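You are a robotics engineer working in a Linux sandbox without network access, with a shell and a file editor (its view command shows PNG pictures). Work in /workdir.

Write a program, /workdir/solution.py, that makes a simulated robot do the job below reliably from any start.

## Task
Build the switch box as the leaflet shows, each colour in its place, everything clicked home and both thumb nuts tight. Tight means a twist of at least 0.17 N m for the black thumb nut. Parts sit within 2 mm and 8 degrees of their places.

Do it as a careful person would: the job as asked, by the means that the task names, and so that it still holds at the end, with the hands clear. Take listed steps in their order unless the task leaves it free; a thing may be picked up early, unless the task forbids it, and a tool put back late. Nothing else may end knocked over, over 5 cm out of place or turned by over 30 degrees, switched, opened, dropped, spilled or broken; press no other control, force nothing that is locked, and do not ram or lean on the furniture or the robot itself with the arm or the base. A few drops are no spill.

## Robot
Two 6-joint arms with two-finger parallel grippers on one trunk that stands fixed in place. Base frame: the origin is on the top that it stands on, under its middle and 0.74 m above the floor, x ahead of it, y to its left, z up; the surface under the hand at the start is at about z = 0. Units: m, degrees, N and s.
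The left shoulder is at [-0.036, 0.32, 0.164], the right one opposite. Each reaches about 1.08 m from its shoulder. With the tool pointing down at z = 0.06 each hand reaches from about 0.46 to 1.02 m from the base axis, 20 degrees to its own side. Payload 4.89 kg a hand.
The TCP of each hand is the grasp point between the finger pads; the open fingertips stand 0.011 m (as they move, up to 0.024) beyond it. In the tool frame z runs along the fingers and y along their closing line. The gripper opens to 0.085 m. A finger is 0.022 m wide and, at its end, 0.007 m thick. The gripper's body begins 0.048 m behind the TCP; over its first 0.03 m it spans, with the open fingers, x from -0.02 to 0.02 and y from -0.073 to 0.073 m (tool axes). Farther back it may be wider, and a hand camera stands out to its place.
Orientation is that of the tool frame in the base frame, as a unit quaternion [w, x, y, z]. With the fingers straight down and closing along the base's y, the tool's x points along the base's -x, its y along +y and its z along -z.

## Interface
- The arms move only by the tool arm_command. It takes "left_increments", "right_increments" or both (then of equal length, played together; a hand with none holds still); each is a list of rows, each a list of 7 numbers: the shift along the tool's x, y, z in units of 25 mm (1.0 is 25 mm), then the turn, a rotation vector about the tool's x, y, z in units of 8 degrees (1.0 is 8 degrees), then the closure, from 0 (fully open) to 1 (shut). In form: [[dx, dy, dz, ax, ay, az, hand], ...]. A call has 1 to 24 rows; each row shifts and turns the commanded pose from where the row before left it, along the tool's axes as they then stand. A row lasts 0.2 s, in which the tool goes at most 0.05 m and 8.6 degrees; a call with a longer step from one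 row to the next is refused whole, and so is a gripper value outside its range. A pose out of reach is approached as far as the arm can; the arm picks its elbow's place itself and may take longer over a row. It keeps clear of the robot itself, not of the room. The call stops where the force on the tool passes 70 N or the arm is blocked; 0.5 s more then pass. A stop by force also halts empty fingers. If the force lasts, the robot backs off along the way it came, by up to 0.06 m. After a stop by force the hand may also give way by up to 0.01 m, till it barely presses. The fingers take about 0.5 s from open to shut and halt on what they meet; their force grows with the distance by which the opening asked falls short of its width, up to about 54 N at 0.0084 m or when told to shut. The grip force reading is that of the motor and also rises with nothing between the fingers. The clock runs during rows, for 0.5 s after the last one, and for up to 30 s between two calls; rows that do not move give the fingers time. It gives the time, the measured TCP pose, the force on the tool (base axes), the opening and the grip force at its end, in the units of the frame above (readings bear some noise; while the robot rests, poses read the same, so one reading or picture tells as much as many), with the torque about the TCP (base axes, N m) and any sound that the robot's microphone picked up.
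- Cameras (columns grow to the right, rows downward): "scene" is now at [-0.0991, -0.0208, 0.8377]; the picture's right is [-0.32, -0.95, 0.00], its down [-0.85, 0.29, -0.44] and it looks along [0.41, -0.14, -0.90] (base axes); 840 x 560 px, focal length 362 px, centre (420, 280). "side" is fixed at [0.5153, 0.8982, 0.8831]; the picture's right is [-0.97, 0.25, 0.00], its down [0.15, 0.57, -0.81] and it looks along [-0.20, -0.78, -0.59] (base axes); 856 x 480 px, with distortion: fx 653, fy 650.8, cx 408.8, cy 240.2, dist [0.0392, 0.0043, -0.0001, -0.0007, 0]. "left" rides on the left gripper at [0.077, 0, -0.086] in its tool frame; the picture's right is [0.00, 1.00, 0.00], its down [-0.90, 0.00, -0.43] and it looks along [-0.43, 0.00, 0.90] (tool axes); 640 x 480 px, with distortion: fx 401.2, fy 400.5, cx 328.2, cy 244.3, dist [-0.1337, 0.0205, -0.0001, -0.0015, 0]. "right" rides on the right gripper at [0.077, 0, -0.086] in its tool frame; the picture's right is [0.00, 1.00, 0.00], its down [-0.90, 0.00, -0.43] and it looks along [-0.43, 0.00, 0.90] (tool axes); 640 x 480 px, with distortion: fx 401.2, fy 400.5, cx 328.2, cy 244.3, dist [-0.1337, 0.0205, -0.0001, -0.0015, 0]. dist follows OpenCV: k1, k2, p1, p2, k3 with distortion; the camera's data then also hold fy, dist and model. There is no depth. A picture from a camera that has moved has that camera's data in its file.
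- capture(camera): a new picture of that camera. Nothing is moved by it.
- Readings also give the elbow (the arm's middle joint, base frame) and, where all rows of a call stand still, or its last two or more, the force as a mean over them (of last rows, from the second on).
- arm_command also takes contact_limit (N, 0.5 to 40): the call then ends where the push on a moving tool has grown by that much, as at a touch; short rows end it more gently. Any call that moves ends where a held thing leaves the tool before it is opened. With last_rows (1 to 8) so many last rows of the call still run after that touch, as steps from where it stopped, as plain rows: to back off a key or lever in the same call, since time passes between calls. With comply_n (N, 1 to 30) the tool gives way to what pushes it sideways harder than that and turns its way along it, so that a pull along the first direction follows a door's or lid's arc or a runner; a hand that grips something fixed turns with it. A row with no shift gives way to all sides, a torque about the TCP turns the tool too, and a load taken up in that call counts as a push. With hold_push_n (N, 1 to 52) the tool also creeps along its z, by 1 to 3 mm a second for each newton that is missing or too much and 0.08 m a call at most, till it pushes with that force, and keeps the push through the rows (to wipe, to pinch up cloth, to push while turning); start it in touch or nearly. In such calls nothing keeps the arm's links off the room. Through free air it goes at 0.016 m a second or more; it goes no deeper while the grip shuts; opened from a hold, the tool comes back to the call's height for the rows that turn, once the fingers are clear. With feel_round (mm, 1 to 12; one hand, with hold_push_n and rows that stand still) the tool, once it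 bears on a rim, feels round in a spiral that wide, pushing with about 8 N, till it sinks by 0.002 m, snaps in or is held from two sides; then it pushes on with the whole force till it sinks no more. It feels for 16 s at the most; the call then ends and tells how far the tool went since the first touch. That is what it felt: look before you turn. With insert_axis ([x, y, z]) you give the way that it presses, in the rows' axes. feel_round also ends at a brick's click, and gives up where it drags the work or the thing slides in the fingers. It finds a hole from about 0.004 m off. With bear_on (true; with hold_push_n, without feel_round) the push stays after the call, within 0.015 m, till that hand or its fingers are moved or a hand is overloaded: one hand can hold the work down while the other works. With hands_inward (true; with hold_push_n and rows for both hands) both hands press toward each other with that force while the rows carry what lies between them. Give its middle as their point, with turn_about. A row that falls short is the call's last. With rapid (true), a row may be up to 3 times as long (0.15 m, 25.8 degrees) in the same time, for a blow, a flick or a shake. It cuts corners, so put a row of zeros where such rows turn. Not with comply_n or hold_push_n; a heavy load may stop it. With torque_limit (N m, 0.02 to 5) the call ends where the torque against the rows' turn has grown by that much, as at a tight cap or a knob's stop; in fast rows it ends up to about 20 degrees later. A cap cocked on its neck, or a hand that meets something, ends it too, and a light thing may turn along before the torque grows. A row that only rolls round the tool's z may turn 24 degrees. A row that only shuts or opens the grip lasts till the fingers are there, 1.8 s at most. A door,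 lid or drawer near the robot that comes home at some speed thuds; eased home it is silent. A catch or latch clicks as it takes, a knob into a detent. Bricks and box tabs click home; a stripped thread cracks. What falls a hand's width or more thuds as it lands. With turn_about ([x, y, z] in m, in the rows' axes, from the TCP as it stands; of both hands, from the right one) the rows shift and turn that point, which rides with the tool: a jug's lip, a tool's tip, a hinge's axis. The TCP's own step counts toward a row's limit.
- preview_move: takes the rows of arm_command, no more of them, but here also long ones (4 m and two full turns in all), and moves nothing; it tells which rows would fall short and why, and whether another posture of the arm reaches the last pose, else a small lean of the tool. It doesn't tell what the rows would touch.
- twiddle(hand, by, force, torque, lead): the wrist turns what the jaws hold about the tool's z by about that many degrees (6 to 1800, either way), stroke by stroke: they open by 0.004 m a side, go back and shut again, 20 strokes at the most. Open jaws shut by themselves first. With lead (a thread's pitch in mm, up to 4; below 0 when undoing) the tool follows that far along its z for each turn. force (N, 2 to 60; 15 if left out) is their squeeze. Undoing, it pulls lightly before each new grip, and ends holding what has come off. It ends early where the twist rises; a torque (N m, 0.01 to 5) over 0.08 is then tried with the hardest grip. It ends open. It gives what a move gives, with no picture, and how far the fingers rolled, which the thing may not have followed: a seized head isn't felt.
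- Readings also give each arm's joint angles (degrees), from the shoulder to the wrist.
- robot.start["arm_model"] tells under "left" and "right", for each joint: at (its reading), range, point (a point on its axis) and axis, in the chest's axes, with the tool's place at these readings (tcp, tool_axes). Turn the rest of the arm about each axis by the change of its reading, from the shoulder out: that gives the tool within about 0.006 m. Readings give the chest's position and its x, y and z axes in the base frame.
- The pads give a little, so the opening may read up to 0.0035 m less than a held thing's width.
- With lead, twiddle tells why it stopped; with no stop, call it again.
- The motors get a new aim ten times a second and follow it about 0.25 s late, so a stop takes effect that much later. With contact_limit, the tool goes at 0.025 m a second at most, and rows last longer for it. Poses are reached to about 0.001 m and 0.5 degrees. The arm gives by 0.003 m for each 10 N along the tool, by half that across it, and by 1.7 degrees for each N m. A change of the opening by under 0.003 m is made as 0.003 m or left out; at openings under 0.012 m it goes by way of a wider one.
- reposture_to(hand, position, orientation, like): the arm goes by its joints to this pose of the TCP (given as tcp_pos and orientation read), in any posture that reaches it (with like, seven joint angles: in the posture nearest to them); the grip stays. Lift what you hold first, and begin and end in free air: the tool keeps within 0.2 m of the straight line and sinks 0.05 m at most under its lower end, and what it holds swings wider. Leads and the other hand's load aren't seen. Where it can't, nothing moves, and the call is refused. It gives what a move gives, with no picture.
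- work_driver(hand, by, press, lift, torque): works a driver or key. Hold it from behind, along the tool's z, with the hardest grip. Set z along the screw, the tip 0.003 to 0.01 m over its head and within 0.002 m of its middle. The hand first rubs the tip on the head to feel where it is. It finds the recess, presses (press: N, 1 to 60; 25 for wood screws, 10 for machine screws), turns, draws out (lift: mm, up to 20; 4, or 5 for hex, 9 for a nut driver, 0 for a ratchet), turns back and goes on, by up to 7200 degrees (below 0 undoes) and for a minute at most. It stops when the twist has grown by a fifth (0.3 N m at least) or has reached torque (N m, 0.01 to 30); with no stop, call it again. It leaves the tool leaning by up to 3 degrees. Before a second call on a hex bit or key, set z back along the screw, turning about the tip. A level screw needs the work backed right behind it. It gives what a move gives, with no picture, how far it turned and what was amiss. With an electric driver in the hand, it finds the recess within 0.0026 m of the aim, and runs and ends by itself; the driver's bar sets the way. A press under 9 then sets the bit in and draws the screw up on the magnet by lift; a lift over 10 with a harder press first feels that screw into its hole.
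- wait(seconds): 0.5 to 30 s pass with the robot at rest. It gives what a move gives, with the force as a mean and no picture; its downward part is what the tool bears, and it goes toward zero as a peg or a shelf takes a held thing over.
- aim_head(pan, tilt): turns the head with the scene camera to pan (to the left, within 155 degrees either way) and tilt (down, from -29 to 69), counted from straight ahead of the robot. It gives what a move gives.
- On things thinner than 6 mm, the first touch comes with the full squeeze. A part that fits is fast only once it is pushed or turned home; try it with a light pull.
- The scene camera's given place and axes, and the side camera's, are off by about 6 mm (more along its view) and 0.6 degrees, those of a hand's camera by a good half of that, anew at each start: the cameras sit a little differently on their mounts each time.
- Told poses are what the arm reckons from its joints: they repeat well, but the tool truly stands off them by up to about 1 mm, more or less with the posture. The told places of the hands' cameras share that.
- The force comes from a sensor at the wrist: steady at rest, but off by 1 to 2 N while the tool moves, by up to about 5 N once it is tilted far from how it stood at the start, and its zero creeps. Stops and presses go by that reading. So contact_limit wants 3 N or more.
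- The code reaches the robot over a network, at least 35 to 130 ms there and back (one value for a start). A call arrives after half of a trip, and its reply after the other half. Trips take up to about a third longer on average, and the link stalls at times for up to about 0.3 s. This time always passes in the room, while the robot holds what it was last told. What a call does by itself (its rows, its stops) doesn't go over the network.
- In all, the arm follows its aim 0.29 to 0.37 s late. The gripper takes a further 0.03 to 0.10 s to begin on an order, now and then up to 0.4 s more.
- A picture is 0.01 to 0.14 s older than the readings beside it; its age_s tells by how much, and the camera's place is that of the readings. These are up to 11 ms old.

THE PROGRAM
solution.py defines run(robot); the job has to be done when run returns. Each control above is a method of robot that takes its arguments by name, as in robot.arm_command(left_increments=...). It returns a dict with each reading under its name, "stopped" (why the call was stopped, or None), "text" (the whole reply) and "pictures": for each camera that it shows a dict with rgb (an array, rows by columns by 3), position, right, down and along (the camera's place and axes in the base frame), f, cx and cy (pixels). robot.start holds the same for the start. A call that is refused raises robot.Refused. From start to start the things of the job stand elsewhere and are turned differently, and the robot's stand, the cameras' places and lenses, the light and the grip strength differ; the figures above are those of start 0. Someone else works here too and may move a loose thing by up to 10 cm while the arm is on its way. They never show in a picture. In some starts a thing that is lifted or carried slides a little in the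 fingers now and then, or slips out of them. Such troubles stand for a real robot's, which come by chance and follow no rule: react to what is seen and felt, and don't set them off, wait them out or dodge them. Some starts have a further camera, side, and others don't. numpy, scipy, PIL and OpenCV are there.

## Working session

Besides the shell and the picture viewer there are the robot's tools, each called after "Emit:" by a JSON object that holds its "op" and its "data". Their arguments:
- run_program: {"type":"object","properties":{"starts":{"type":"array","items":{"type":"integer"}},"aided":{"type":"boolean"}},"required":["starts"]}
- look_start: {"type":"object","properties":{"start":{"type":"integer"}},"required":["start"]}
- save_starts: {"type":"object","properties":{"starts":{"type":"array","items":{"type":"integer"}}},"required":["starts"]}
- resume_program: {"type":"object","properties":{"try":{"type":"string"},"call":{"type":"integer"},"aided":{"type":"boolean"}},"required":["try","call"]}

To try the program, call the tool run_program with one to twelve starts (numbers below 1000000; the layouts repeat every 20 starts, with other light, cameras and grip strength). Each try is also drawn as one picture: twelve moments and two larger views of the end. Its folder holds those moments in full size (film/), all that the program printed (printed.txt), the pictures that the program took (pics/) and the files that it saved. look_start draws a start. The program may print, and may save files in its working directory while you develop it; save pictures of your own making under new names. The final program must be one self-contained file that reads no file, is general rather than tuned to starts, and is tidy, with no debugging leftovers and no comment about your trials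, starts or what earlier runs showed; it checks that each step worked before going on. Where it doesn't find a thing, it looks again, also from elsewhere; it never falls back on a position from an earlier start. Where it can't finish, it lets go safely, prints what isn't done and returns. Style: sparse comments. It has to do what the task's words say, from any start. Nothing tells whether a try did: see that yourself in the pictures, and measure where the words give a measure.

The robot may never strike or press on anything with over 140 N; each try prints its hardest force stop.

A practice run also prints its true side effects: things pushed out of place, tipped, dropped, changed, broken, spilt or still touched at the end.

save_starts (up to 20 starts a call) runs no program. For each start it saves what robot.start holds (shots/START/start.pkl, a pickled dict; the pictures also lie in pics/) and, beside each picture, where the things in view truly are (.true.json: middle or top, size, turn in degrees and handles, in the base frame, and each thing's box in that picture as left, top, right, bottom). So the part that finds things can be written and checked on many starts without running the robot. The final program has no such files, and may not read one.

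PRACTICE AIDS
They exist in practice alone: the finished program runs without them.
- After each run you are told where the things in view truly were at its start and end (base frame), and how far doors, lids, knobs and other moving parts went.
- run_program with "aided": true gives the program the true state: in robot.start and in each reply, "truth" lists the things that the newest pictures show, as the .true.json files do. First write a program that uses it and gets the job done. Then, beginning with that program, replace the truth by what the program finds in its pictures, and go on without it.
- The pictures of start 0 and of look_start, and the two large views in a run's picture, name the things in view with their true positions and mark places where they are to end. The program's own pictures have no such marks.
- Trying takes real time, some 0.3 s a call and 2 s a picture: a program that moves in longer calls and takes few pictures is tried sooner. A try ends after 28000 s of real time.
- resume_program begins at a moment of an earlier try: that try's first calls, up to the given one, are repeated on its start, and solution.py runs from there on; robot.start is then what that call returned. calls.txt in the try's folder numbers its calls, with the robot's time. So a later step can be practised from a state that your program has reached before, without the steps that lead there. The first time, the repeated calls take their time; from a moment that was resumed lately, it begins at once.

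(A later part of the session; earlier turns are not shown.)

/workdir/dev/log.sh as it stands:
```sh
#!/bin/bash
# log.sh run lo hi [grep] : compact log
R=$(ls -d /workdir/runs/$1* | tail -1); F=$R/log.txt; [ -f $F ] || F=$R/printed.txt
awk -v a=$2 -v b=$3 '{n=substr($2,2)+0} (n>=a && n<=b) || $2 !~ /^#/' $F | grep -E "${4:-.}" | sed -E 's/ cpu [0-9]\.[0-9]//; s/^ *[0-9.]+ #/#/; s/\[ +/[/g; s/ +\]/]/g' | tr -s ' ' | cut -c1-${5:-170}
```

Emit:
{"op": "run_program", "data": {"starts": [80,81,82,83,84,85,86,87,88,89,93,94]}}

```text
start 80: the program ran to its end; ended at 1695 s after 900 calls; force stops 0; side effects: none; picture: runs/036_start80/film.png
truly, at the start (base frame, m): steel chassis middle [0.348, -0.152, 0.036], turned 95.0 degrees; grey cover middle [0.208, 0.186, 0.028], turned 56.0 degrees; brown blade fuse middle [0.256, -0.612, 0.002], turned -174.0 degrees; red blade fuse middle [0.099, -0.58, 0.002], turned 73.0 degrees; blue blade fuse middle [0.19, -0.147, 0.002], turned -35.0 degrees; yellow blade fuse middle [0.275, -0.128, 0.002], turned 130.0 degrees; plug-in relay middle [0.504, -0.44, 0.008], turned -92.0 degrees; black thumb nut middle [0.263, -0.336, 0.021], turned -103.0 degrees; black thumb nut middle [0.403, -0.574, 0.008], turned -20.0 degrees; panel voltmeter middle [0.226, -0.518, 0.011], turned 97.0 degrees; red rocker switch middle [0.423, -0.267, 0.007], turned 27.0 degrees; green rocker switch middle [0.439, -0.495, 0.007], turned 70.0 degrees; yellow rocker switch middle [0.184, -0.358, 0.007], turned -17.0 degrees; blue rocker switch middle [0.228, -0.208, 0.007], turned -36.0 degrees; red pilot lamp middle [0.26, -0.051, 0.006], turned 26.0 degrees; green pilot lamp middle [0.573, -0.389, 0.006], turned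 137.0 degrees
truly, at the end (base frame, m): steel chassis middle [0.343, -0.147, 0.036], turned 95.0 degrees; grey cover middle [0.342, -0.148, 0.033], turned 95.0 degrees; red blade fuse middle [0.341, -0.134, 0.017], turned 95.0 degrees; yellow blade fuse middle [0.339, -0.11, 0.017], turned 95.0 degrees; plug-in relay middle [0.348, -0.199, 0.023], turned 95.0 degrees; black thumb nut middle [0.334, -0.051, 0.069], turned 135.0 degrees; black thumb nut middle [0.352, -0.244, 0.069], turned -61.0 degrees; panel voltmeter middle [0.347, -0.2, 0.055], turned 95.0 degrees; red rocker switch middle [0.352, -0.151, 0.055], turned 95.0 degrees; green rocker switch middle [0.349, -0.127, 0.055], turned 95.0 degrees; yellow rocker switch middle [0.347, -0.104, 0.055], turned 96.0 degrees; blue rocker switch middle [0.345, -0.08, 0.055], turned 95.0 degrees; red pilot lamp middle [0.326, -0.154, 0.058], turned -171.0 degrees; green pilot lamp middle [0.324, -0.13, 0.058], turned -90.0 degrees; yellow pilot lamp middle [0.321, -0.106, 0.058], turned 179.0 degrees; blue pilot lamp middle [0.319, -0.082, 0.058], turned -74.0 degrees
The switch box is built.

start 81: the program ran to its end; ended at 1566 s after 903 calls; force stops 0; side effects: none; picture: runs/036_start81/film.png
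truly, at the start (base frame, m): steel chassis middle [0.221, 0.018, 0.036], turned -13.0 degrees; grey cover middle [0.254, 0.214, 0.028], turned 9.0 degrees; brown blade fuse middle [0.503, -0.182, 0.002], turned -173.0 degrees; red blade fuse middle [0.36, -0.175, 0.002], turned -61.0 degrees; blue blade fuse middle [0.128, -0.271, 0.002], turned 152.0 degrees; yellow blade fuse middle [0.167, -0.318, 0.002], turned 86.0 degrees; plug-in relay middle [0.425, -0.059, 0.008], turned 178.0 degrees; black thumb nut middle [0.16, -0.227, 0.008], turned -19.0 degrees; black thumb nut middle [0.182, -0.163, 0.008], turned 134.0 degrees; panel voltmeter middle [0.299, -0.257, 0.024], turned -50.0 degrees; red rocker switch middle [0.407, -0.112, 0.007], turned 159.0 degrees; green rocker switch middle [0.347, -0.333, 0.007], turned 142.0 degrees; yellow rocker switch middle [0.268, -0.359, 0.007], turned 83.0 degrees; blue rocker switch middle [0.357, -0.081, 0.007], turned -10.0 degrees; red pilot lamp middle [0.232, -0.064, 0.006], turned 32.0 degrees; green pilot lamp middle [0.071, -0.228, 0.006], turned -23.0 degrees
truly, at the end (base frame, m): steel chassis middle [0.224, 0.021, 0.036], turned -14.0 degrees; grey cover middle [0.224, 0.021, 0.033], turned -14.0 degrees; red blade fuse middle [0.237, 0.017, 0.017], turned -14.0 degrees; plug-in relay middle [0.173, 0.033, 0.023], turned -14.0 degrees; black thumb nut middle [0.129, 0.044, 0.069], turned 60.0 degrees; black thumb nut middle [0.318, -0.003, 0.069], turned -111.0 degrees; panel voltmeter middle [0.174, 0.033, 0.055], turned -14.0 degrees; red rocker switch middle [0.218, 0.013, 0.055], turned -14.0 degrees; green rocker switch middle [0.241, 0.007, 0.055], turned -14.0 degrees; yellow rocker switch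 middle [0.265, 0.001, 0.055], turned -14.0 degrees; blue rocker switch middle [0.288, -0.004, 0.055], turned -14.0 degrees; red pilot lamp middle [0.224, 0.038, 0.058], turned -159.0 degrees; green pilot lamp middle [0.248, 0.032, 0.058], turned 162.0 degrees; yellow pilot lamp middle [0.271, 0.027, 0.058], turned -8.0 degrees; blue pilot lamp middle [0.294, 0.021, 0.058], turned 162.0 degrees; fuse carton middle [0.59, 0.57, 0.03], turned -94.0 degrees
first nut: the grip missed
The switch box is built.

start 82: the program ran to its end; ended at 1538 s after 834 calls; force stops 0; side effects: none; picture: runs/036_start82/film.png
truly, at the start (base frame, m): steel chassis middle [0.305, 0.14, 0.036], turned -90.0 degrees; grey cover middle [0.302, 0.462, 0.028], turned 115.0 degrees; brown blade fuse middle [0.373, 0.008, 0.002], turned -37.0 degrees; red blade fuse middle [0.362, 0.131, 0.002], turned 25.0 degrees; blue blade fuse middle [0.37, -0.292, 0.002], turned 60.0 degrees; yellow blade fuse middle [0.136, -0.111, 0.002], turned -131.0 degrees; plug-in relay middle [0.437, -0.029, 0.008], turned -103.0 degrees; black thumb nut middle [0.178, 0.052, 0.008], turned 33.0 degrees; black thumb nut middle [0.222, -0.11, 0.008], turned 36.0 degrees; panel voltmeter middle [0.309, -0.044, 0.024], turned -171.0 degrees; red rocker switch middle [0.133, -0.185, 0.007], turned -87.0 degrees; green rocker switch middle [0.409, 0.175, 0.007], turned 24.0 degrees; yellow rocker switch middle [0.068, 0.061, 0.007], turned -97.0 degrees; blue rocker switch middle [0.434, 0.236, 0.007], turned -104.0 degrees; red pilot lamp middle [0.456, 0.182, 0.006], turned -1.0 degrees; green pilot lamp middle [0.18, 0.149, 0.006], turned 91.0 degrees
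truly, at the end (base frame, m): steel chassis middle [0.304, 0.142, 0.036], turned -91.0 degrees; grey cover middle [0.304, 0.142, 0.033], turned -91.0 degrees; brown blade fuse middle [0.303, 0.08, 0.017], turned -91.0 degrees; red blade fuse middle [0.304, 0.128, 0.017], turned -91.0 degrees; blue blade fuse middle [0.304, 0.152, 0.017], turned -91.0 degrees; yellow blade fuse middle [0.303, 0.104, 0.017], turned -91.0 degrees; plug-in relay middle [0.305, 0.194, 0.024], turned -91.0 degrees; black thumb nut middle [0.305, 0.239, 0.069], turned 136.0 degrees; black thumb nut middle [0.303, 0.045, 0.069], turned 89.0 degrees; panel voltmeter middle [0.305, 0.194, 0.055], turned -91.0 degrees; red rocker switch middle [0.295, 0.146, 0.055], turned -91.0 degrees; green rocker switch middle [0.294, 0.122, 0.055], turned -91.0 degrees; yellow rocker switch middle [0.294, 0.098, 0.055], turned -91.0 degrees; blue rocker switch middle [0.294, 0.074, 0.055], turned -91.0 degrees; red pilot lamp middle [0.321, 0.146, 0.058], turned 4.0 degrees; green pilot lamp middle [0.32, 0.122, 0.058], turned 100.0 degrees
The switch box is built.

start 83: the program ran to its end; ended at 1577 s after 869 calls; force stops 0; side effects: none; picture: runs/036_start83/film.png
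truly, at the start (base frame, m): steel chassis middle [0.375, 0.188, 0.036], turned 83.0 degrees; grey cover middle [0.252, 0.445, 0.028], turned 93.0 degrees; brown blade fuse middle [0.181, -0.249, 0.002], turned 23.0 degrees; red blade fuse middle [0.274, 0.041, 0.002], turned 13.0 degrees; blue blade fuse middle [0.35, 0.027, 0.002], turned 65.0 degrees; yellow blade fuse middle [0.202, -0.21, 0.002], turned 98.0 degrees; plug-in relay middle [0.089, -0.148, 0.008], turned -99.0 degrees; black thumb nut middle [0.422, -0.133, 0.008], turned -99.0 degrees; black thumb nut middle [0.455, -0.027, 0.008], turned 9.0 degrees; panel voltmeter middle [0.18, -0.057, 0.011], turned 110.0 degrees; red rocker switch middle [0.481, -0.102, 0.007], turned 121.0 degrees; green rocker switch middle [0.453, -0.229, 0.007], turned 106.0 degrees; yellow rocker switch middle [0.25, 0.092, 0.007], turned -158.0 degrees; blue rocker switch middle [0.237, 0.001, 0.007], turned 174.0 degrees; red pilot lamp middle [0.508, 0.013, 0.006], turned -19.0 degrees; green pilot lamp middle [0.454, 0.106, 0.006], turned 168.0 degrees
truly, at the end (base frame, m): steel chassis middle [0.375, 0.19, 0.036], turned 83.0 degrees; grey cover middle [0.375, 0.191, 0.033], turned 83.0 degrees; brown blade fuse middle [0.383, 0.252, 0.017], turned 83.0 degrees; red blade fuse middle [0.377, 0.204, 0.017], turned 83.0 degrees; blue blade fuse middle [0.374, 0.18, 0.017], turned 83.0 degrees; yellow blade fuse middle [0.38, 0.228, 0.017], turned 83.0 degrees; plug-in relay middle [0.369, 0.139, 0.023], turned 83.0 degrees; black thumb nut middle [0.387, 0.287, 0.069], turned -104.0 degrees; black thumb nut middle [0.363, 0.094, 0.069], turned 123.0 degrees; panel voltmeter middle [0.369, 0.139, 0.055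], turned 84.0 degrees; red rocker switch middle [0.384, 0.186, 0.055], turned 84.0 degrees; green rocker switch middle [0.386, 0.21, 0.055], turned 82.0 degrees; yellow rocker switch middle [0.389, 0.234, 0.055], turned 84.0 degrees; blue rocker switch middle [0.392, 0.258, 0.055], turned 82.0 degrees; red pilot lamp middle [0.358, 0.189, 0.058], turned 169.0 degrees; green pilot lamp middle [0.36, 0.213, 0.058], turned 175.0 degrees
The switch box is built.

start 84: the program ran to its end; ended at 1417 s after 804 calls; force stops 0; side effects: none; picture: runs/036_start84/film.png
truly, at the start (base frame, m): steel chassis middle [0.238, 0.132, 0.036], turned -170.0 degrees; grey cover middle [0.27, 0.323, 0.028], turned 177.0 degrees; brown blade fuse middle [0.391, -0.036, 0.002], turned -33.0 degrees; red blade fuse middle [0.471, -0.043, 0.002], turned 40.0 degrees; blue blade fuse middle [0.258, 0.024, 0.002], turned 57.0 degrees; yellow blade fuse middle [0.335, -0.022, 0.002], turned -123.0 degrees; plug-in relay middle [0.465, -0.116, 0.008], turned -33.0 degrees; black thumb nut middle [0.433, -0.295, 0.008], turned 9.0 degrees; black thumb nut middle [0.425, -0.353, 0.008], turned 83.0 degrees; panel voltmeter middle [0.203, -0.226, 0.011], turned 113.0 degrees; red rocker switch middle [0.418, 0.146, 0.007], turned -10.0 degrees; green rocker switch middle [0.273, -0.079, 0.007], turned -141.0 degrees; yellow rocker switch middle [0.373, -0.421, 0.007], turned 70.0 degrees; blue rocker switch middle [0.155, -0.051, 0.007], turned 103.0 degrees; red pilot lamp middle [0.463, 0.016, 0.006], turned 37.0 degrees; green pilot lamp middle [0.288, -0.036, 0.006], turned -171.0 degrees
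truly, at the end (base frame, m): steel chassis middle [0.234, 0.129, 0.036], turned -170.0 degrees; grey cover middle [0.234, 0.129, 0.033], turned -170.0 degrees; brown blade fuse middle [0.173, 0.118, 0.017], turned -170.0 degrees; red blade fuse middle [0.22, 0.127, 0.017], turned -170.0 degrees; blue blade fuse middle [0.244, 0.131, 0.017], turned -170.0 degrees; yellow blade fuse middle [0.196, 0.123, 0.017], turned -170.0 degrees; plug-in relay middle [0.285, 0.138, 0.023], turned -170.0 degrees; black thumb nut middle [0.138, 0.112, 0.069], turned 75.0 degrees; black thumb nut middle [0.329, 0.146, 0.069], turned -17.0 degrees; panel voltmeter middle [0.285, 0.138, 0.055], turned -170.0 degrees; red rocker switch middle [0.236, 0.139, 0.055], turned -170.0 degrees; green rocker switch middle [0.213, 0.135, 0.055], turned -169.0 degrees; yellow rocker switch middle [0.189, 0.13, 0.055], turned -170.0 degrees; blue rocker switch middle [0.166, 0.126, 0.055], turned -169.0 degrees; red pilot lamp middle [0.241, 0.113, 0.058], turned 93.0 degrees; green pilot lamp middle [0.217, 0.109, 0.058], turned 105.0 degrees
The switch box is built.

start 85: the program ran to its end; ended at 4064 s after 2839 calls; force stops 0; side effects: none; picture: runs/036_start85/film.png
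truly, at the start (base frame, m): steel chassis middle [0.402, 0.132, 0.036], turned -110.0 degrees; grey cover middle [0.254, 0.417, 0.028], turned -64.0 degrees; brown blade fuse middle [0.141, -0.152, 0.002], turned -168.0 degrees; red blade fuse middle [0.187, 0.14, 0.002], turned -72.0 degrees; blue blade fuse middle [0.443, -0.206, 0.002], turned 148.0 degrees; yellow blade fuse middle [0.107, -0.049, 0.002], turned -1.0 degrees; plug-in relay middle [0.097, 0.075, 0.008], turned 1.0 degrees; black thumb nut middle [0.308, -0.287, 0.008], turned 87.0 degrees; black thumb nut middle [0.287, -0.053, 0.021], turned 177.0 degrees; panel voltmeter middle [0.399, -0.038, 0.019], turned 5.0 degrees; red rocker switch middle [0.254, 0.112, 0.007], turned 114.0 degrees; green rocker switch middle [0.369, -0.295, 0.007], turned 80.0 degrees; yellow rocker switch middle [0.204, -0.329, 0.007], turned -94.0 degrees; blue rocker switch middle [0.164, -0.069, 0.007], turned 140.0 degrees; red pilot lamp middle [0.151, 0.088, 0.006], turned -131.0 degrees; green pilot lamp middle [0.505, -0.222, 0.006], turned 180.0 degrees
truly, at the end (base frame, m): steel chassis middle [0.396, 0.132, 0.036], turned -110.0 degrees; grey cover middle [0.396, 0.132, 0.033], turned -109.0 degrees; brown blade fuse middle [0.375, 0.074, 0.017], turned -110.0 degrees; red blade fuse middle [0.391, 0.119, 0.017], turned -110.0 degrees; blue blade fuse middle [0.399, 0.141, 0.017], turned -110.0 degrees; yellow blade fuse middle [0.383, 0.096, 0.017], turned -110.0 degrees; plug-in relay middle [0.413, 0.181, 0.023], turned -110.0 degrees; black thumb nut middle [0.429, 0.223, 0.069], turned 50.0 degrees; black thumb nut middle [0.364, 0.04, 0.069], turned 91.0 degrees; panel voltmeter middle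 [0.18, -0.019, 0.011], turned -140.0 degrees; red rocker switch middle [0.254, 0.112, 0.007], turned 114.0 degrees; green rocker switch middle [0.369, -0.295, 0.007], turned 80.0 degrees; yellow rocker switch middle [0.204, -0.329, 0.007], turned -94.0 degrees; blue rocker switch middle [0.167, -0.071, 0.007], turned 141.0 degrees; red pilot lamp middle [0.151, 0.088, 0.006], turned -131.0 degrees; green pilot lamp middle [0.505, -0.222, 0.006], turned 180.0 degrees
yellow fuse: it slipped out of the fingers
meter: it slipped out of the fingers
meter: it could not be sighted
meter: it does not go in
meter: it does not go in
meter: it does not go in
meter: it does not go in
meter: it does not go in
meter: it does not go in
meter: it slipped out of the fingers
meter: it does not go in
meter: it does not go in
meter: it does not go in
meter: it does not go in
meter: it does not go in
Not done: meter, red rocker, green rocker, yellow rocker, blue rocker, red lamp, green lamp, yellow lamp, blue lamp

start 86: the program ran to its end; ended at 1511 s after 858 calls; force stops 0; side effects: none; picture: runs/036_start86/film.png
truly, at the start (base frame, m): steel chassis middle [0.207, 0.084, 0.036], turned 41.0 degrees; grey cover middle [0.208, 0.275, 0.028], turned -171.0 degrees; brown blade fuse middle [0.364, 0.006, 0.002], turned 104.0 degrees; red blade fuse middle [0.416, 0.034, 0.002], turned 66.0 degrees; blue blade fuse middle [0.201, -0.261, 0.002], turned -177.0 degrees; yellow blade fuse middle [0.367, -0.392, 0.002], turned -120.0 degrees; plug-in relay middle [0.523, -0.198, 0.008], turned 88.0 degrees; black thumb nut middle [0.208, -0.184, 0.008], turned 9.0 degrees; black thumb nut middle [0.32, -0.102, 0.008], turned -54.0 degrees; panel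 voltmeter middle [0.328, -0.179, 0.024], turned 38.0 degrees; red rocker switch middle [0.312, -0.403, 0.007], turned 80.0 degrees; green rocker switch middle [0.429, -0.275, 0.007], turned 123.0 degrees; yellow rocker switch middle [0.356, 0.056, 0.007], turned -92.0 degrees; blue rocker switch middle [0.428, -0.118, 0.007], turned -30.0 degrees; red pilot lamp middle [0.475, -0.179, 0.006], turned -62.0 degrees; green pilot lamp middle [0.46, -0.363, 0.006], turned -58.0 degrees
truly, at the end (base frame, m): steel chassis middle [0.208, 0.086, 0.036], turned 41.0 degrees; grey cover middle [0.208, 0.086, 0.033], turned 41.0 degrees; brown blade fuse middle [0.255, 0.126, 0.017], turned -139.0 degrees; red blade fuse middle [0.218, 0.095, 0.017], turned 41.0 degrees; blue blade fuse middle [0.2, 0.079, 0.017], turned 41.0 degrees; yellow blade fuse middle [0.237, 0.11, 0.017], turned 41.0 degrees; plug-in relay middle [0.168, 0.052, 0.023], turned 41.0 degrees; black thumb nut middle [0.134, 0.023, 0.069], turned 97.0 degrees; black thumb nut middle [0.281, 0.149, 0.069], turned -89.0 degrees; panel voltmeter middle [0.169, 0.052, 0.055], turned 41.0 degrees; red rocker switch middle [0.211, 0.076, 0.055], turned 40.0 degrees; green rocker switch middle [0.229, 0.092, 0.055], turned 41.0 degrees; yellow rocker switch middle [0.247, 0.108, 0.055], turned 40.0 degrees; blue rocker switch middle [0.266, 0.124, 0.055], turned 41.0 degrees; red pilot lamp middle [0.194, 0.096, 0.058], turned 134.0 degrees; green pilot lamp middle [0.212, 0.112, 0.058], turned 37.0 degrees
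brown fuse: it slipped out of the fingers
The switch box is built.

start 87: the program ran to its end; ended at 1529 s after 900 calls; force stops 1, the hardest at 70 N; side effects: none; picture: runs/036_start87/film.png
truly, at the start (base frame, m): steel chassis middle [0.252, 0.184, 0.036], turned -169.0 degrees; grey cover middle [0.364, 0.415, 0.028], turned -14.0 degrees; brown blade fuse middle [0.455, -0.005, 0.002], turned -48.0 degrees; red blade fuse middle [0.236, -0.247, 0.002], turned -17.0 degrees; blue blade fuse middle [0.525, -0.199, 0.002], turned -77.0 degrees; yellow blade fuse middle [0.443, 0.128, 0.002], turned -101.0 degrees; plug-in relay middle [0.361, 0.089, 0.008], turned -20.0 degrees; black thumb nut middle [0.436, -0.159, 0.008], turned -99.0 degrees; black thumb nut middle [0.458, 0.071, 0.008], turned 47.0 degrees; panel voltmeter middle [0.381, -0.29, 0.011], turned -162.0 degrees; red rocker switch middle [0.172, -0.012, 0.007], turned 34.0 degrees; green rocker switch middle [0.448, -0.054, 0.007], turned -81.0 degrees; yellow rocker switch middle [0.303, 0.046, 0.007], turned 87.0 degrees; blue rocker switch middle [0.245, -0.013, 0.007], turned -19.0 degrees; red pilot lamp middle [0.253, -0.294, 0.006], turned 114.0 degrees; green pilot lamp middle [0.2, 0.056, 0.006], turned 140.0 degrees
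truly, at the end (base frame, m): steel chassis middle [0.253, 0.181, 0.036], turned -168.0 degrees; grey cover middle [0.253, 0.181, 0.033], turned -168.0 degrees; brown blade fuse middle [0.192, 0.168, 0.017], turned -168.0 degrees; red blade fuse middle [0.239, 0.178, 0.017], turned -168.0 degrees; blue blade fuse middle [0.263, 0.184, 0.017], turned -168.0 degrees; yellow blade fuse middle [0.216, 0.174, 0.017], turned -168.0 degrees; plug-in relay middle [0.304, 0.193, 0.023], turned -168.0 degrees; black thumb nut middle [0.348, 0.202, 0.069], turned 172.0 degrees; black thumb nut middle [0.158, 0.161, 0.069], turned 132.0 degrees; panel voltmeter middle [0.304, 0.192, 0.055], turned -167.0 degrees; red rocker switch middle [0.255, 0.19, 0.055], turned -168.0 degrees; green rocker switch middle [0.232, 0.185, 0.055], turned -168.0 degrees; yellow rocker switch middle [0.208, 0.18, 0.055], turned -167.0 degrees; blue rocker switch middle [0.185, 0.175, 0.055], turned -168.0 degrees; red pilot lamp middle [0.261, 0.165, 0.058], turned -168.0 degrees; green pilot lamp middle [0.237, 0.16, 0.058], turned -169.0 degrees
The switch box is built.

start 88: the program ran to its end; ended at 1538 s after 900 calls; force stops 0; side effects: none; picture: runs/036_start88/film.png
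truly, at the start (base frame, m): steel chassis middle [0.235, 0.114, 0.036], turned 178.0 degrees; grey cover middle [0.35, 0.325, 0.028], turned -161.0 degrees; brown blade fuse middle [0.14, -0.072, 0.002], turned -71.0 degrees; red blade fuse middle [0.434, 0.067, 0.002], turned -111.0 degrees; blue blade fuse middle [0.331, -0.353, 0.002], turned -79.0 degrees; yellow blade fuse middle [0.247, 0.208, 0.002], turned 57.0 degrees; plug-in relay middle [0.345, -0.02, 0.008], turned -33.0 degrees; black thumb nut middle [0.202, -0.007, 0.008], turned -7.0 degrees; black thumb nut middle [0.245, -0.073, 0.01], turned -129.0 degrees; panel voltmeter middle [0.466, -0.008, 0.011], turned 137.0 degrees; red rocker switch middle [0.329, 0.039, 0.007], turned 174.0 degrees; green rocker switch middle [0.175, -0.293, 0.007], turned -7.0 degrees; yellow rocker switch middle [0.24, -0.236, 0.01], turned 177.0 degrees; blue rocker switch middle [0.276, 0.019, 0.007], turned -7.0 degrees; red pilot lamp middle [0.31, 0.178, 0.006], turned 136.0 degrees; green pilot lamp middle [0.086, -0.047, 0.006], turned -134.0 degrees
truly, at the end (base frame, m): steel chassis middle [0.233, 0.111, 0.036], turned 179.0 degrees; grey cover middle [0.233, 0.111, 0.033], turned 180.0 degrees; brown blade fuse middle [0.171, 0.112, 0.017], turned 179.0 degrees; red blade fuse middle [0.219, 0.112, 0.017], turned 179.0 degrees; yellow blade fuse middle [0.195, 0.112, 0.017], turned 179.0 degrees; plug-in relay middle [0.284, 0.111, 0.023], turned 179.0 degrees; black thumb nut middle [0.33, 0.11, 0.069], turned 24.0 degrees; black thumb nut middle [0.136, 0.113, 0.069], turned 111.0 degrees; panel voltmeter middle [0.285, 0.111, 0.055], turned 180.0 degrees; red rocker switch middle [0.237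, 0.12, 0.055], turned 179.0 degrees; green rocker switch middle [0.213, 0.12, 0.055], turned -180.0 degrees; yellow rocker switch middle [0.189, 0.121, 0.055], turned 179.0 degrees; blue rocker switch middle [0.165, 0.121, 0.055], turned 179.0 degrees; red pilot lamp middle [0.237, 0.094, 0.058], turned -87.0 degrees; green pilot lamp middle [0.213, 0.094, 0.058], turned 167.0 degrees; yellow pilot lamp middle [0.189, 0.095, 0.058], turned -169.0 degrees
The switch box is built.

start 89: the program ran to its end; ended at 1613 s after 929 calls; force stops 0; side effects: none; picture: runs/036_start89/film.png
truly, at the start (base frame, m): steel chassis middle [0.262, 0.068, 0.036], turned 34.0 degrees; grey cover middle [0.279, 0.43, 0.028], turned -91.0 degrees; brown blade fuse middle [0.369, -0.053, 0.016], turned -178.0 degrees; red blade fuse middle [0.211, -0.059, 0.002], turned 24.0 degrees; blue blade fuse middle [0.484, -0.069, 0.002], turned 2.0 degrees; yellow blade fuse middle [0.446, -0.195, 0.002], turned 24.0 degrees; plug-in relay middle [0.138, -0.064, 0.008], turned -152.0 degrees; black thumb nut middle [0.213, -0.098, 0.008], turned 12.0 degrees; black thumb nut middle [0.387, -0.277, 0.008], turned -100.0 degrees; panel voltmeter middle [0.428, -0.095, 0.011], turned 143.0 degrees; red rocker switch middle [0.195, -0.179, 0.007], turned 101.0 degrees; green rocker switch middle [0.325, -0.285, 0.007], turned -141.0 degrees; yellow rocker switch middle [0.411, 0.084, 0.007], turned 86.0 degrees; blue rocker switch middle [0.381, 0.199, 0.007], turned -81.0 degrees; red pilot lamp middle [0.515, -0.123, 0.006], turned 125.0 degrees; green pilot lamp middle [0.257, 0.273, 0.006], turned 33.0 degrees
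truly, at the end (base frame, m): steel chassis middle [0.263, 0.068, 0.036], turned 34.0 degrees; grey cover middle [0.263, 0.068, 0.033], turned 33.0 degrees; brown blade fuse middle [0.314, 0.102, 0.017], turned -146.0 degrees; red blade fuse middle [0.275, 0.075, 0.017], turned 34.0 degrees; blue blade fuse middle [0.254, 0.062, 0.017], turned -146.0 degrees; yellow blade fuse middle [0.294, 0.089, 0.017], turned -146.0 degrees; plug-in relay middle [0.22, 0.039, 0.023], turned 34.0 degrees; black thumb nut middle [0.182, 0.014, 0.069], turned 47.0 degrees; black thumb nut middle [0.344, 0.121, 0.069], turned -38.0 degrees; panel voltmeter middle [0.22, 0.039, 0.055], turned 33.0 degrees; red rocker switch middle [0.265, 0.058, 0.055], turned 34.0 degrees; green rocker switch middle [0.285, 0.071, 0.055], turned 34.0 degrees; yellow rocker switch middle [0.305, 0.084, 0.055], turned 33.0 degrees; blue rocker switch middle [0.325, 0.098, 0.055], turned 33.0 degrees; red pilot lamp middle [0.25, 0.08, 0.058], turned -143.0 degrees; green pilot lamp middle [0.27, 0.093, 0.058], turned -51.0 degrees
blue fuse: it slipped out of the fingers
yellow fuse: it slipped out of the fingers
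brown fuse: it slipped out of the fingers
The switch box is built.

start 93: the program ran to its end; ended at 1585 s after 903 calls; force stops 0; side effects: none; picture: runs/036_start93/film.png
truly, at the start (base frame, m): steel chassis middle [0.195, 0.173, 0.036], turned -45.0 degrees; grey cover middle [0.358, 0.161, 0.028], turned -93.0 degrees; brown blade fuse middle [0.422, -0.012, 0.002], turned 16.0 degrees; red blade fuse middle [0.055, -0.067, 0.002], turned 95.0 degrees; blue blade fuse middle [0.375, -0.037, 0.002], turned -134.0 degrees; yellow blade fuse middle [0.105, 0.033, 0.002], turned -167.0 degrees; plug-in relay middle [0.161, -0.06, 0.008], turned 163.0 degrees; black thumb nut middle [0.276, -0.267, 0.008], turned -168.0 degrees; black thumb nut middle [0.394, -0.257, 0.008], turned -46.0 degrees; panel voltmeter middle [0.276, 0.005, 0.011], turned -135.0 degrees; red rocker switch middle [0.446, -0.126, 0.007], turned -33.0 degrees; green rocker switch middle [0.352, 0.021, 0.007], turned -97.0 degrees; yellow rocker switch middle [0.375, -0.193, 0.007], turned -67.0 degrees; blue rocker switch middle [0.055, -0.156, 0.007], turned 155.0 degrees; red pilot lamp middle [0.093, -0.023, 0.006], turned -42.0 degrees; green pilot lamp middle [0.509, -0.015, 0.006], turned -163.0 degrees
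truly, at the end (base frame, m): steel chassis middle [0.194, 0.171, 0.036], turned -44.0 degrees; grey cover middle [0.194, 0.17, 0.033], turned -43.0 degrees; brown blade fuse middle [0.239, 0.128, 0.018], turned 136.0 degrees; red blade fuse middle [0.204, 0.161, 0.017], turned -44.0 degrees; blue blade fuse middle [0.187, 0.177, 0.017], turned -44.0 degrees; yellow blade fuse middle [0.222, 0.144, 0.017], turned -44.0 degrees; plug-in relay middle [0.157, 0.206, 0.024], turned -44.0 degrees; black thumb nut middle [0.265, 0.104, 0.069], turned -133.0 degrees; black thumb nut middle [0.124, 0.237, 0.069], turned 71.0 degrees; panel voltmeter middle [0.156, 0.206, 0.055], turned -44.0 degrees; red rocker switch middle [0.185, 0.167, 0.055], turned -44.0 degrees; green rocker switch middle [0.202, 0.15, 0.055], turned -43.0 degrees; yellow rocker switch middle [0.22, 0.134, 0.055], turned -44.0 degrees; blue rocker switch middle [0.237, 0.117, 0.055], turned -42.0 degrees; red pilot lamp middle [0.203, 0.185, 0.058], turned -130.0 degrees; green pilot lamp middle [0.22, 0.169, 0.058], turned -167.0 degrees
The switch box is built.

start 94: the program ran to its end; ended at 1767 s after 962 calls; force stops 0; side effects: none; picture: runs/036_start94/film.png
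truly, at the start (base frame, m): steel chassis middle [0.305, 0.14, 0.036], turned -90.0 degrees; grey cover middle [0.419, 0.279, 0.028], turned -70.0 degrees; brown blade fuse middle [0.446, 0.12, 0.002], turned -12.0 degrees; red blade fuse middle [0.202, 0.201, 0.002], turned -5.0 degrees; yellow blade fuse middle [0.402, -0.089, 0.002], turned 131.0 degrees; plug-in relay middle [0.333, -0.016, 0.008], turned -94.0 degrees; black thumb nut middle [0.199, -0.16, 0.008], turned -56.0 degrees; black thumb nut middle [0.219, 0.015, 0.008], turned 175.0 degrees; panel voltmeter middle [0.446, -0.03, 0.011], turned -78.0 degrees; red rocker switch middle [0.142, -0.075, 0.007], turned -5.0 degrees; green rocker switch middle [0.215, -0.109, 0.007], turned 102.0 degrees; yellow rocker switch middle [0.4, 0.067, 0.007], turned -135.0 degrees; blue rocker switch middle [0.397, 0.023, 0.007], turned 7.0 degrees; red pilot lamp middle [0.371, 0.122, 0.006], turned -172.0 degrees; green pilot lamp middle [0.293, -0.016, 0.006], turned 27.0 degrees; yellow pilot lamp middle [0.453, -0.136, 0.006], turned 117.0 degrees
truly, at the end (base frame, m): steel chassis middle [0.302, 0.137, 0.036], turned -90.0 degrees; grey cover middle [0.302, 0.136, 0.033], turned -90.0 degrees; brown blade fuse middle [0.302, 0.075, 0.017], turned -90.0 degrees; red blade fuse middle [0.302, 0.123, 0.017], turned -90.0 degrees; yellow blade fuse middle [0.302, 0.099, 0.017], turned -90.0 degrees; plug-in relay middle [0.302, 0.189, 0.023], turned -90.0 degrees; black thumb nut middle [0.303, 0.234, 0.069], turned 57.0 degrees; black thumb nut middle [0.302, 0.04, 0.069], turned 172.0 degrees; panel voltmeter middle [0.303, 0.188, 0.055], turned -90.0 degrees; red rocker switch middle [0.293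, 0.14, 0.055], turned -90.0 degrees; green rocker switch middle [0.293, 0.116, 0.055], turned -90.0 degrees; yellow rocker switch middle [0.293, 0.092, 0.055], turned -91.0 degrees; blue rocker switch middle [0.293, 0.068, 0.055], turned -89.0 degrees; red pilot lamp middle [0.319, 0.14, 0.058], turned 175.0 degrees; green pilot lamp middle [0.319, 0.116, 0.058], turned 33.0 degrees; yellow pilot lamp middle [0.319, 0.092, 0.058], turned -7.0 degrees
red fuse: the grip missed
relay: the grip missed
The switch box is built.
```

```bash
cd /workdir; dev/log.sh 036_start85 0 9999 '===== meter|SETBACK' 150 | head -30; echo; dev/log.sh 036_start87 0 9999 '  !' 200 | grep -v -e heard -e rolled | head
```

```text
#164 SETBACK yellow fuse it slipped out of the fingers
#455 ===== meter [399. -39. 19.]
#467 SETBACK meter it slipped out of the fingers
#504 ===== meter [268. -58. 24.]
#1052 SETBACK meter it could not be sighted
#1090 ===== meter [373. -64. 24.]
#1279 SETBACK meter it does not go in
#1279 ===== meter [457. 45. 14.]
#1423 SETBACK meter it does not go in
#1430 ===== meter [165. -36. 11.]
#1584 SETBACK meter it does not go in
#1584 ===== meter [165. -36. 10.]
#1728 SETBACK meter it does not go in
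#1735 ===== meter [171. -26. 10.]
#1892 SETBACK meter it does not go in
#1892 ===== meter [171. -26. 11.]
#2036 SETBACK meter it does not go in
#2044 ===== meter [165. -40. 12.]
#2057 SETBACK meter it slipped out of the fingers
#2064 ===== meter [230. 12. 12.]
#2223 SETBACK meter it does not go in
#2228 ===== meter [165. -24. 10.]
#2382 SETBACK meter it does not go in
#2382 ===== meter [165. -24. 11.]
#2526 SETBACK meter it does not go in
#2531 ===== meter [170. -16. 11.]
#2685 SETBACK meter it does not go in
#2685 ===== meter [170. -16. 11.]
#2830 SETBACK meter it does not go in
```

```bash
cd /workdir; cat dev/log.sh; cat dev/ov.py | head -30; cat dev/pic.py | head -30
```

```text
#!/bin/bash
# log.sh run lo hi [grep] : compact log
R=$(ls -d /workdir/runs/$1* | tail -1); F=$R/log.txt; [ -f $F ] || F=$R/printed.txt
awk -v a=$2 -v b=$3 '{n=substr($2,2)+0} (n>=a && n<=b) || $2 !~ /^#/' $F | grep -E "${4:-.}" | sed -E 's/ cpu [0-9]\.[0-9]//; s/^ *[0-9.]+ #/#/; s/\[ +/[/g; s/ +\]/]/g' | tr -s ' ' | cut -c1-${5:-170}
import sys,glob,cv2,numpy as np
# ov.py run lo hi [pattern] [width]
run=glob.glob('/workdir/runs/%s*'%sys.argv[1])[-1]; lo,hi=int(sys.argv[2]),int(sys.argv[3]); pat=sys.argv[4] if len(sys.argv)>4 else ''
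W=int(sys.argv[5]) if len(sys.argv)>5 else 1320
ims=[cv2.imread(f) for f in sorted(glob.glob(run+'/ov/*.jpg')) if lo<=int(f.split('/')[-1][:4])<=hi and pat in f.split('/')[-1]]
rows=[[]]
for im in ims:
    if sum(i.shape[1] for i in rows[-1])+im.shape[1]>W: rows.append([])
    rows[-1].append(im)
rows=[np.hstack(r) for r in rows]; w=max(r.shape[1] for r in rows)
cv2.imwrite('/workdir/tmp/m.png',np.vstack([cv2.copyMakeBorder(r,0,0,0,w-r.shape[1],0) for r in rows])); print(len(ims),len(rows))
# pic.py run lo hi 'thing name'|x,y,z(mm) [mm] [max] [draw 0/1]: crops round a thing with its model
import sys; sys.path.insert(0,'/workdir/dev')
from shots import *
a=sys.argv; vs=shots(a[1],int(a[2]),int(a[3])); mm=float(a[5]) if len(a)>5 else 30; n=int(a[6]) if len(a)>6 else 8; dr=len(a)<=7 or a[7]=='1'
ims=[]
for v in vs:
    if ',' in a[4]: p=np.array(eval(a[4]))*MM; d=()
    else:
        t=v.by[a[4]]
        if t.T is None: continue
        p=t.centre; d=[(t.shape,t.T)]*dr
    if v.shows(p[None],Boxes())[0]: ims.append(crop(v,p,mm,draw=d))
save(ims[:n]); print(len(ims))
```

```bash
cd /workdir; ls -ld --time-style=full-iso runs/035_start18 runs/036_* | awk '{print $6,$7,$9}' | cut -c1-60; ls -l --time-style=full-iso solution.py; dev/log.sh 036_start85 455 700 'gauge|confirm|pick|hand_over|put_down|SETBACK|=====|slide|spot|suits|meeting' 170 | head -70
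```

```text
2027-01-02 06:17:48.337561478 runs/035_start18
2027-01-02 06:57:26.001661764 runs/036_start80
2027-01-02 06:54:32.045654427 runs/036_start81
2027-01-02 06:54:16.761653782 runs/036_start82
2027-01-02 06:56:06.337658404 runs/036_start83
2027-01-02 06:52:48.269650050 runs/036_start84
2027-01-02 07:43:58.181779533 runs/036_start85
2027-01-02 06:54:24.397654104 runs/036_start86
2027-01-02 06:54:17.797653826 runs/036_start87
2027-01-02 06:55:04.309655788 runs/036_start88
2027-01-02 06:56:14.433658745 runs/036_start89
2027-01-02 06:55:09.173655993 runs/036_start93
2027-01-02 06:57:41.645662424 runs/036_start94
-rw-r--r-- 1 agent agent 121038 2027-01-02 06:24:07.974209649 +0000 solution.py
#455 ===== meter [399. -39. 19.]
#455 any_pick meter -> pick left w28.9 o39.9 tilt25 p[0. 0. 21.4]
#457 spot mmeter 0.47
#457 any_pick meter -> pick left w28.9 o39.9 tilt24 p[0. 0. 21.4]
#459 confirm True merit 0.50 0.59 change [-0. 0.1 0.1] at [398.8 -38.5 18.8] low 0.0 up [-0.41 -0. 0.91]
#465 pick_up meter -> left
#466 gauge left 1 merit 0.58 change [-0.58 0.04 0.45 -0.33 0.22 -0.06] w 28.7
#467 SETBACK meter it slipped out of the fingers
#471 spot mmeter 0.20
#473 spot mmeter 0.18
#473 spot mmeter 0.18
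#504 spot mmeter 0.20 rrocker 0.45 grocker 0.46 yrocker 0.13 brocker 0.13 rlamp 0.35 glamp 0.39 ylamp 0.27 blamp 0.30
#504 ===== meter [268. -58. 24.]
#504 any_pick meter -> pick right w45.0 o56.0 tilt0 p[-2.8 0. 23.9]
#506 spot mmeter 0.14
#506 spot mmeter 0.15
#510 spot mmeter 0.17
#512 spot mmeter 0.16
#512 spot mmeter 0.16
#543 spot mmeter 0.17 rrocker 0.39 grocker 0.14 yrocker 0.10 brocker 0.10 rlamp 0.38 glamp 0.42 ylamp 0.26 blamp 0.32
#543 any_pick meter -> pick right w45.0 o56.0 tilt0 p[2.9 0. 23.9]
#545 spot mmeter 0.14
#545 spot mmeter 0.13
#548 spot mmeter 0.11
#550 spot mmeter 0.11
#550 spot mmeter 0.10
#580 spot mmeter 0.16 rrocker 0.14 grocker 0.46 yrocker 0.12 brocker 0.13 rlamp 0.35 glamp 0.38 ylamp 0.27 blamp 0.30
#580 any_pick meter -> pick right w45.0 o56.0 tilt0 p[2.8 0. 23.9]
#584 spot mmeter 0.15
#584 spot mmeter 0.16
#588 spot mmeter 0.19
#590 spot mmeter 0.16
#590 spot mmeter 0.18
#621 spot mmeter 0.16 rrocker 0.43 grocker 0.49 yrocker 0.12 brocker 0.15 rlamp 0.36 glamp 0.42 ylamp 0.29 blamp 0.32
#621 any_pick meter -> pick right w45.0 o56.0 tilt0 p[-2.9 0. 23.9]
#623 spot mmeter 0.20
#623 spot mmeter 0.19
#626 spot mmeter 0.16
#628 spot mmeter 0.19
#628 spot mmeter 0.19
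#660 spot mmeter 0.17 rrocker 0.43 grocker 0.48 yrocker 0.14 brocker 0.10 rlamp 0.33 glamp 0.42 ylamp 0.28 blamp 0.32
#660 any_pick meter -> pick right w45.0 o56.0 tilt0 p[1.5 0. 23.9]
#662 spot mmeter 0.20
#662 spot mmeter 0.20
#665 spot mmeter 0.18
#667 spot mmeter 0.22
#667 spot mmeter 0.23
#697 spot mmeter 0.20 rrocker 0.42 grocker 0.12 yrocker 0.12 brocker 0.11 rlamp 0.34 glamp 0.44 ylamp 0.27 blamp 0.31
#697 any_pick meter -> pick right w45.0 o56.0 tilt0 p[1.5 0. 23.8]
#699 spot mmeter 0.15
#699 spot mmeter 0.15
```

```bash
cd /workdir; grep -n -i "70\|force" runs/036_start87/log.txt | grep -i "stop\|force" | head -5 | cut -c1-250; grep -n -i "stop" runs/036_start87/calls.txt | grep -v "changed by as much" | head -8 | cut -c1-250; grep -h "bear " runs/036_start87/log.txt | grep -E ":(6[0-9]|7[0-9])\(" | cut -c1-300
```

```text
144: 443.7 #303    ! stopped in row 2 (left hand): the force on the tool passed its limit at 70 N (the readings are from after the stop); the commanded heard: snap
```

```bash
cd /workdir; export OMP_NUM_THREADS=1 OPENBLAS_NUM_THREADS=1; python3 dev/pic.py 036_start85 466 476 meter 45 4; cp tmp/m.png tmp/m1.png; python3 dev/pic.py 036_start85 504 512 meter 45 4; cp tmp/m.png tmp/m2.png; python3 dev/ov.py 036_start85 1090 1180 meter; python3 -c "
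import cv2,numpy as np
ims=[cv2.imread('tmp/%s.png'%n) for n in ('m1','m2','m')]; ims[2]=ims[2][:660]
w=max(i.shape[1] for i in ims); cv2.imwrite('tmp/m.png',np.vstack([cv2.copyMakeBorder(i,0,0,0,w-i.shape[1],0) for i in ims]))"; grep -n "METER" -A8 src/c_shapes.py | head -30; dev/log.sh 036_start85 1050 1200 'gauge|confirm|pick|hand_over|put_down|SETBACK|=====|slide|spot|suits|meeting' 150 | head -40
```

```text
3
4
10 5
77:METER = Shape([('dark', slab(47.7, 28.9, 0, 3.5)), ('dark', slab(45, 26, -17.3, 0))], stains=[('wine', slab(40, 21, 3.5, 3.52))])
78-
79-
80-def fuse(colour):
81-    return Shape([(colour, slab(4, 18.2, 0, 10.2)), (colour, slab(4.9, 18.8, 10.2, 12.2))]
82-                 + [('steel', np.r_[slab(0.7, 5.1, -5.4, 0, 0, y), slab(0.3, 3.4, -6.4, 0, 0, y)]) for y in (-4.65, 4.65)])
83-
84-
85-def rocker(colour):
#1052 spot mmeter 0.16 rrocker 0.50 grocker 0.49 yrocker 0.15 brocker 0.13 rlamp 0.32 glamp 0.42 ylamp 0.25 blamp 0.34
#1052 pick_up meter TROUBLE it could not be sighted
#1052 SETBACK meter it could not be sighted
#1055 spot mmeter 0.16
#1057 spot mmeter 0.17
#1057 spot mmeter 0.20
#1090 spot mmeter 0.17 rrocker 0.48 grocker 0.15 yrocker 0.13 brocker 0.11 rlamp 0.35 glamp 0.43 ylamp 0.23 blamp 0.30
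#1090 ===== meter [373. -64. 24.]
#1090 any_pick meter -> pick right w26.0 o37.0 tilt1 p[4.3 0. 29.]
#1092 spot mmeter 0.16
#1092 spot mmeter 0.27
#1095 spot mmeter 0.45
#1097 spot mmeter 0.59
#1097 any_pick meter -> pick right w45.0 o56.0 tilt3 p[12.6 0. 24.4]
#1099 spot mmeter 0.57
#1099 any_pick meter -> pick right w45.0 o56.0 tilt0 p[-14. -0. 24.]
#1101 confirm False merit 0.41 0.72 change [0.4 0.5 -0.6] at [457.7 45.3 13.6] low -0.2 up [0. 1. 0.08]
#1101 any_pick meter -> pick right w45.0 o56.0 tilt0 p[16.9 0. 24.]
#1103 spot mmeter 0.37
#1103 any_pick meter -> pick right w45.0 o56.0 tilt0 p[16.9 0. 23.9]
#1106 confirm False merit 0.37 0.19 change [0. 0. 0.] at [457.7 45.3 13.9] low 0.0 up [0. 1. 0.09]
#1106 any_pick meter -> pick right w45.0 o56.0 tilt0 p[14. 0. 23.9]
#1108 spot mmeter 0.19
#1108 spot mmeter 0.59
#1108 any_pick meter -> pick right w45.0 o56.0 tilt0 p[14. 0. 24.]
#1110 confirm False merit 0.75 0.19 change [0. 0. 0.] at [456.8 44.5 14.2] low 0.0 up [0. 1. 0.04]
#1110 any_pick meter -> pick right w45.0 o56.0 tilt0 p[12.6 0. 24.]
#1112 spot mmeter 0.20
#1112 spot mmeter 0.59
#1112 any_pick meter -> pick right w45.0 o56.0 tilt1 p[16.9 0. 24.1]
#1114 confirm False merit 0.76 0.19 change [0. 0. 0.] at [457. 45.1 14.4] low 0.0 up [-0.01 1. 0.05]
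#1114 any_pick meter -> pick right w45.0 o56.0 tilt1 p[15.5 0. 24.1]
#1116 spot mmeter 0.19
#1116 spot mmeter 0.58
#1116 any_pick meter -> pick right w45.0 o56.0 tilt0 p[-15.5 0. 24.]
#1118 confirm True merit 0.38 0.70 change [0.5 0.3 -0.3] at [457.3 45.1 13.9] low 0.0 up [0. 1. 0.08]
#1124 pick_up meter -> right cpu 11.5
#1125 gauge right 1 merit 0.82 change [-0.46 0. 0.34 -0.22 -0.77 -0.11] w 45.2
#1125 suits right meter -> False
#1129 gauge right 2 merit 0.55 change [-0.35 0.08 0.36 0.21 1.59 0.] w 45.2
```

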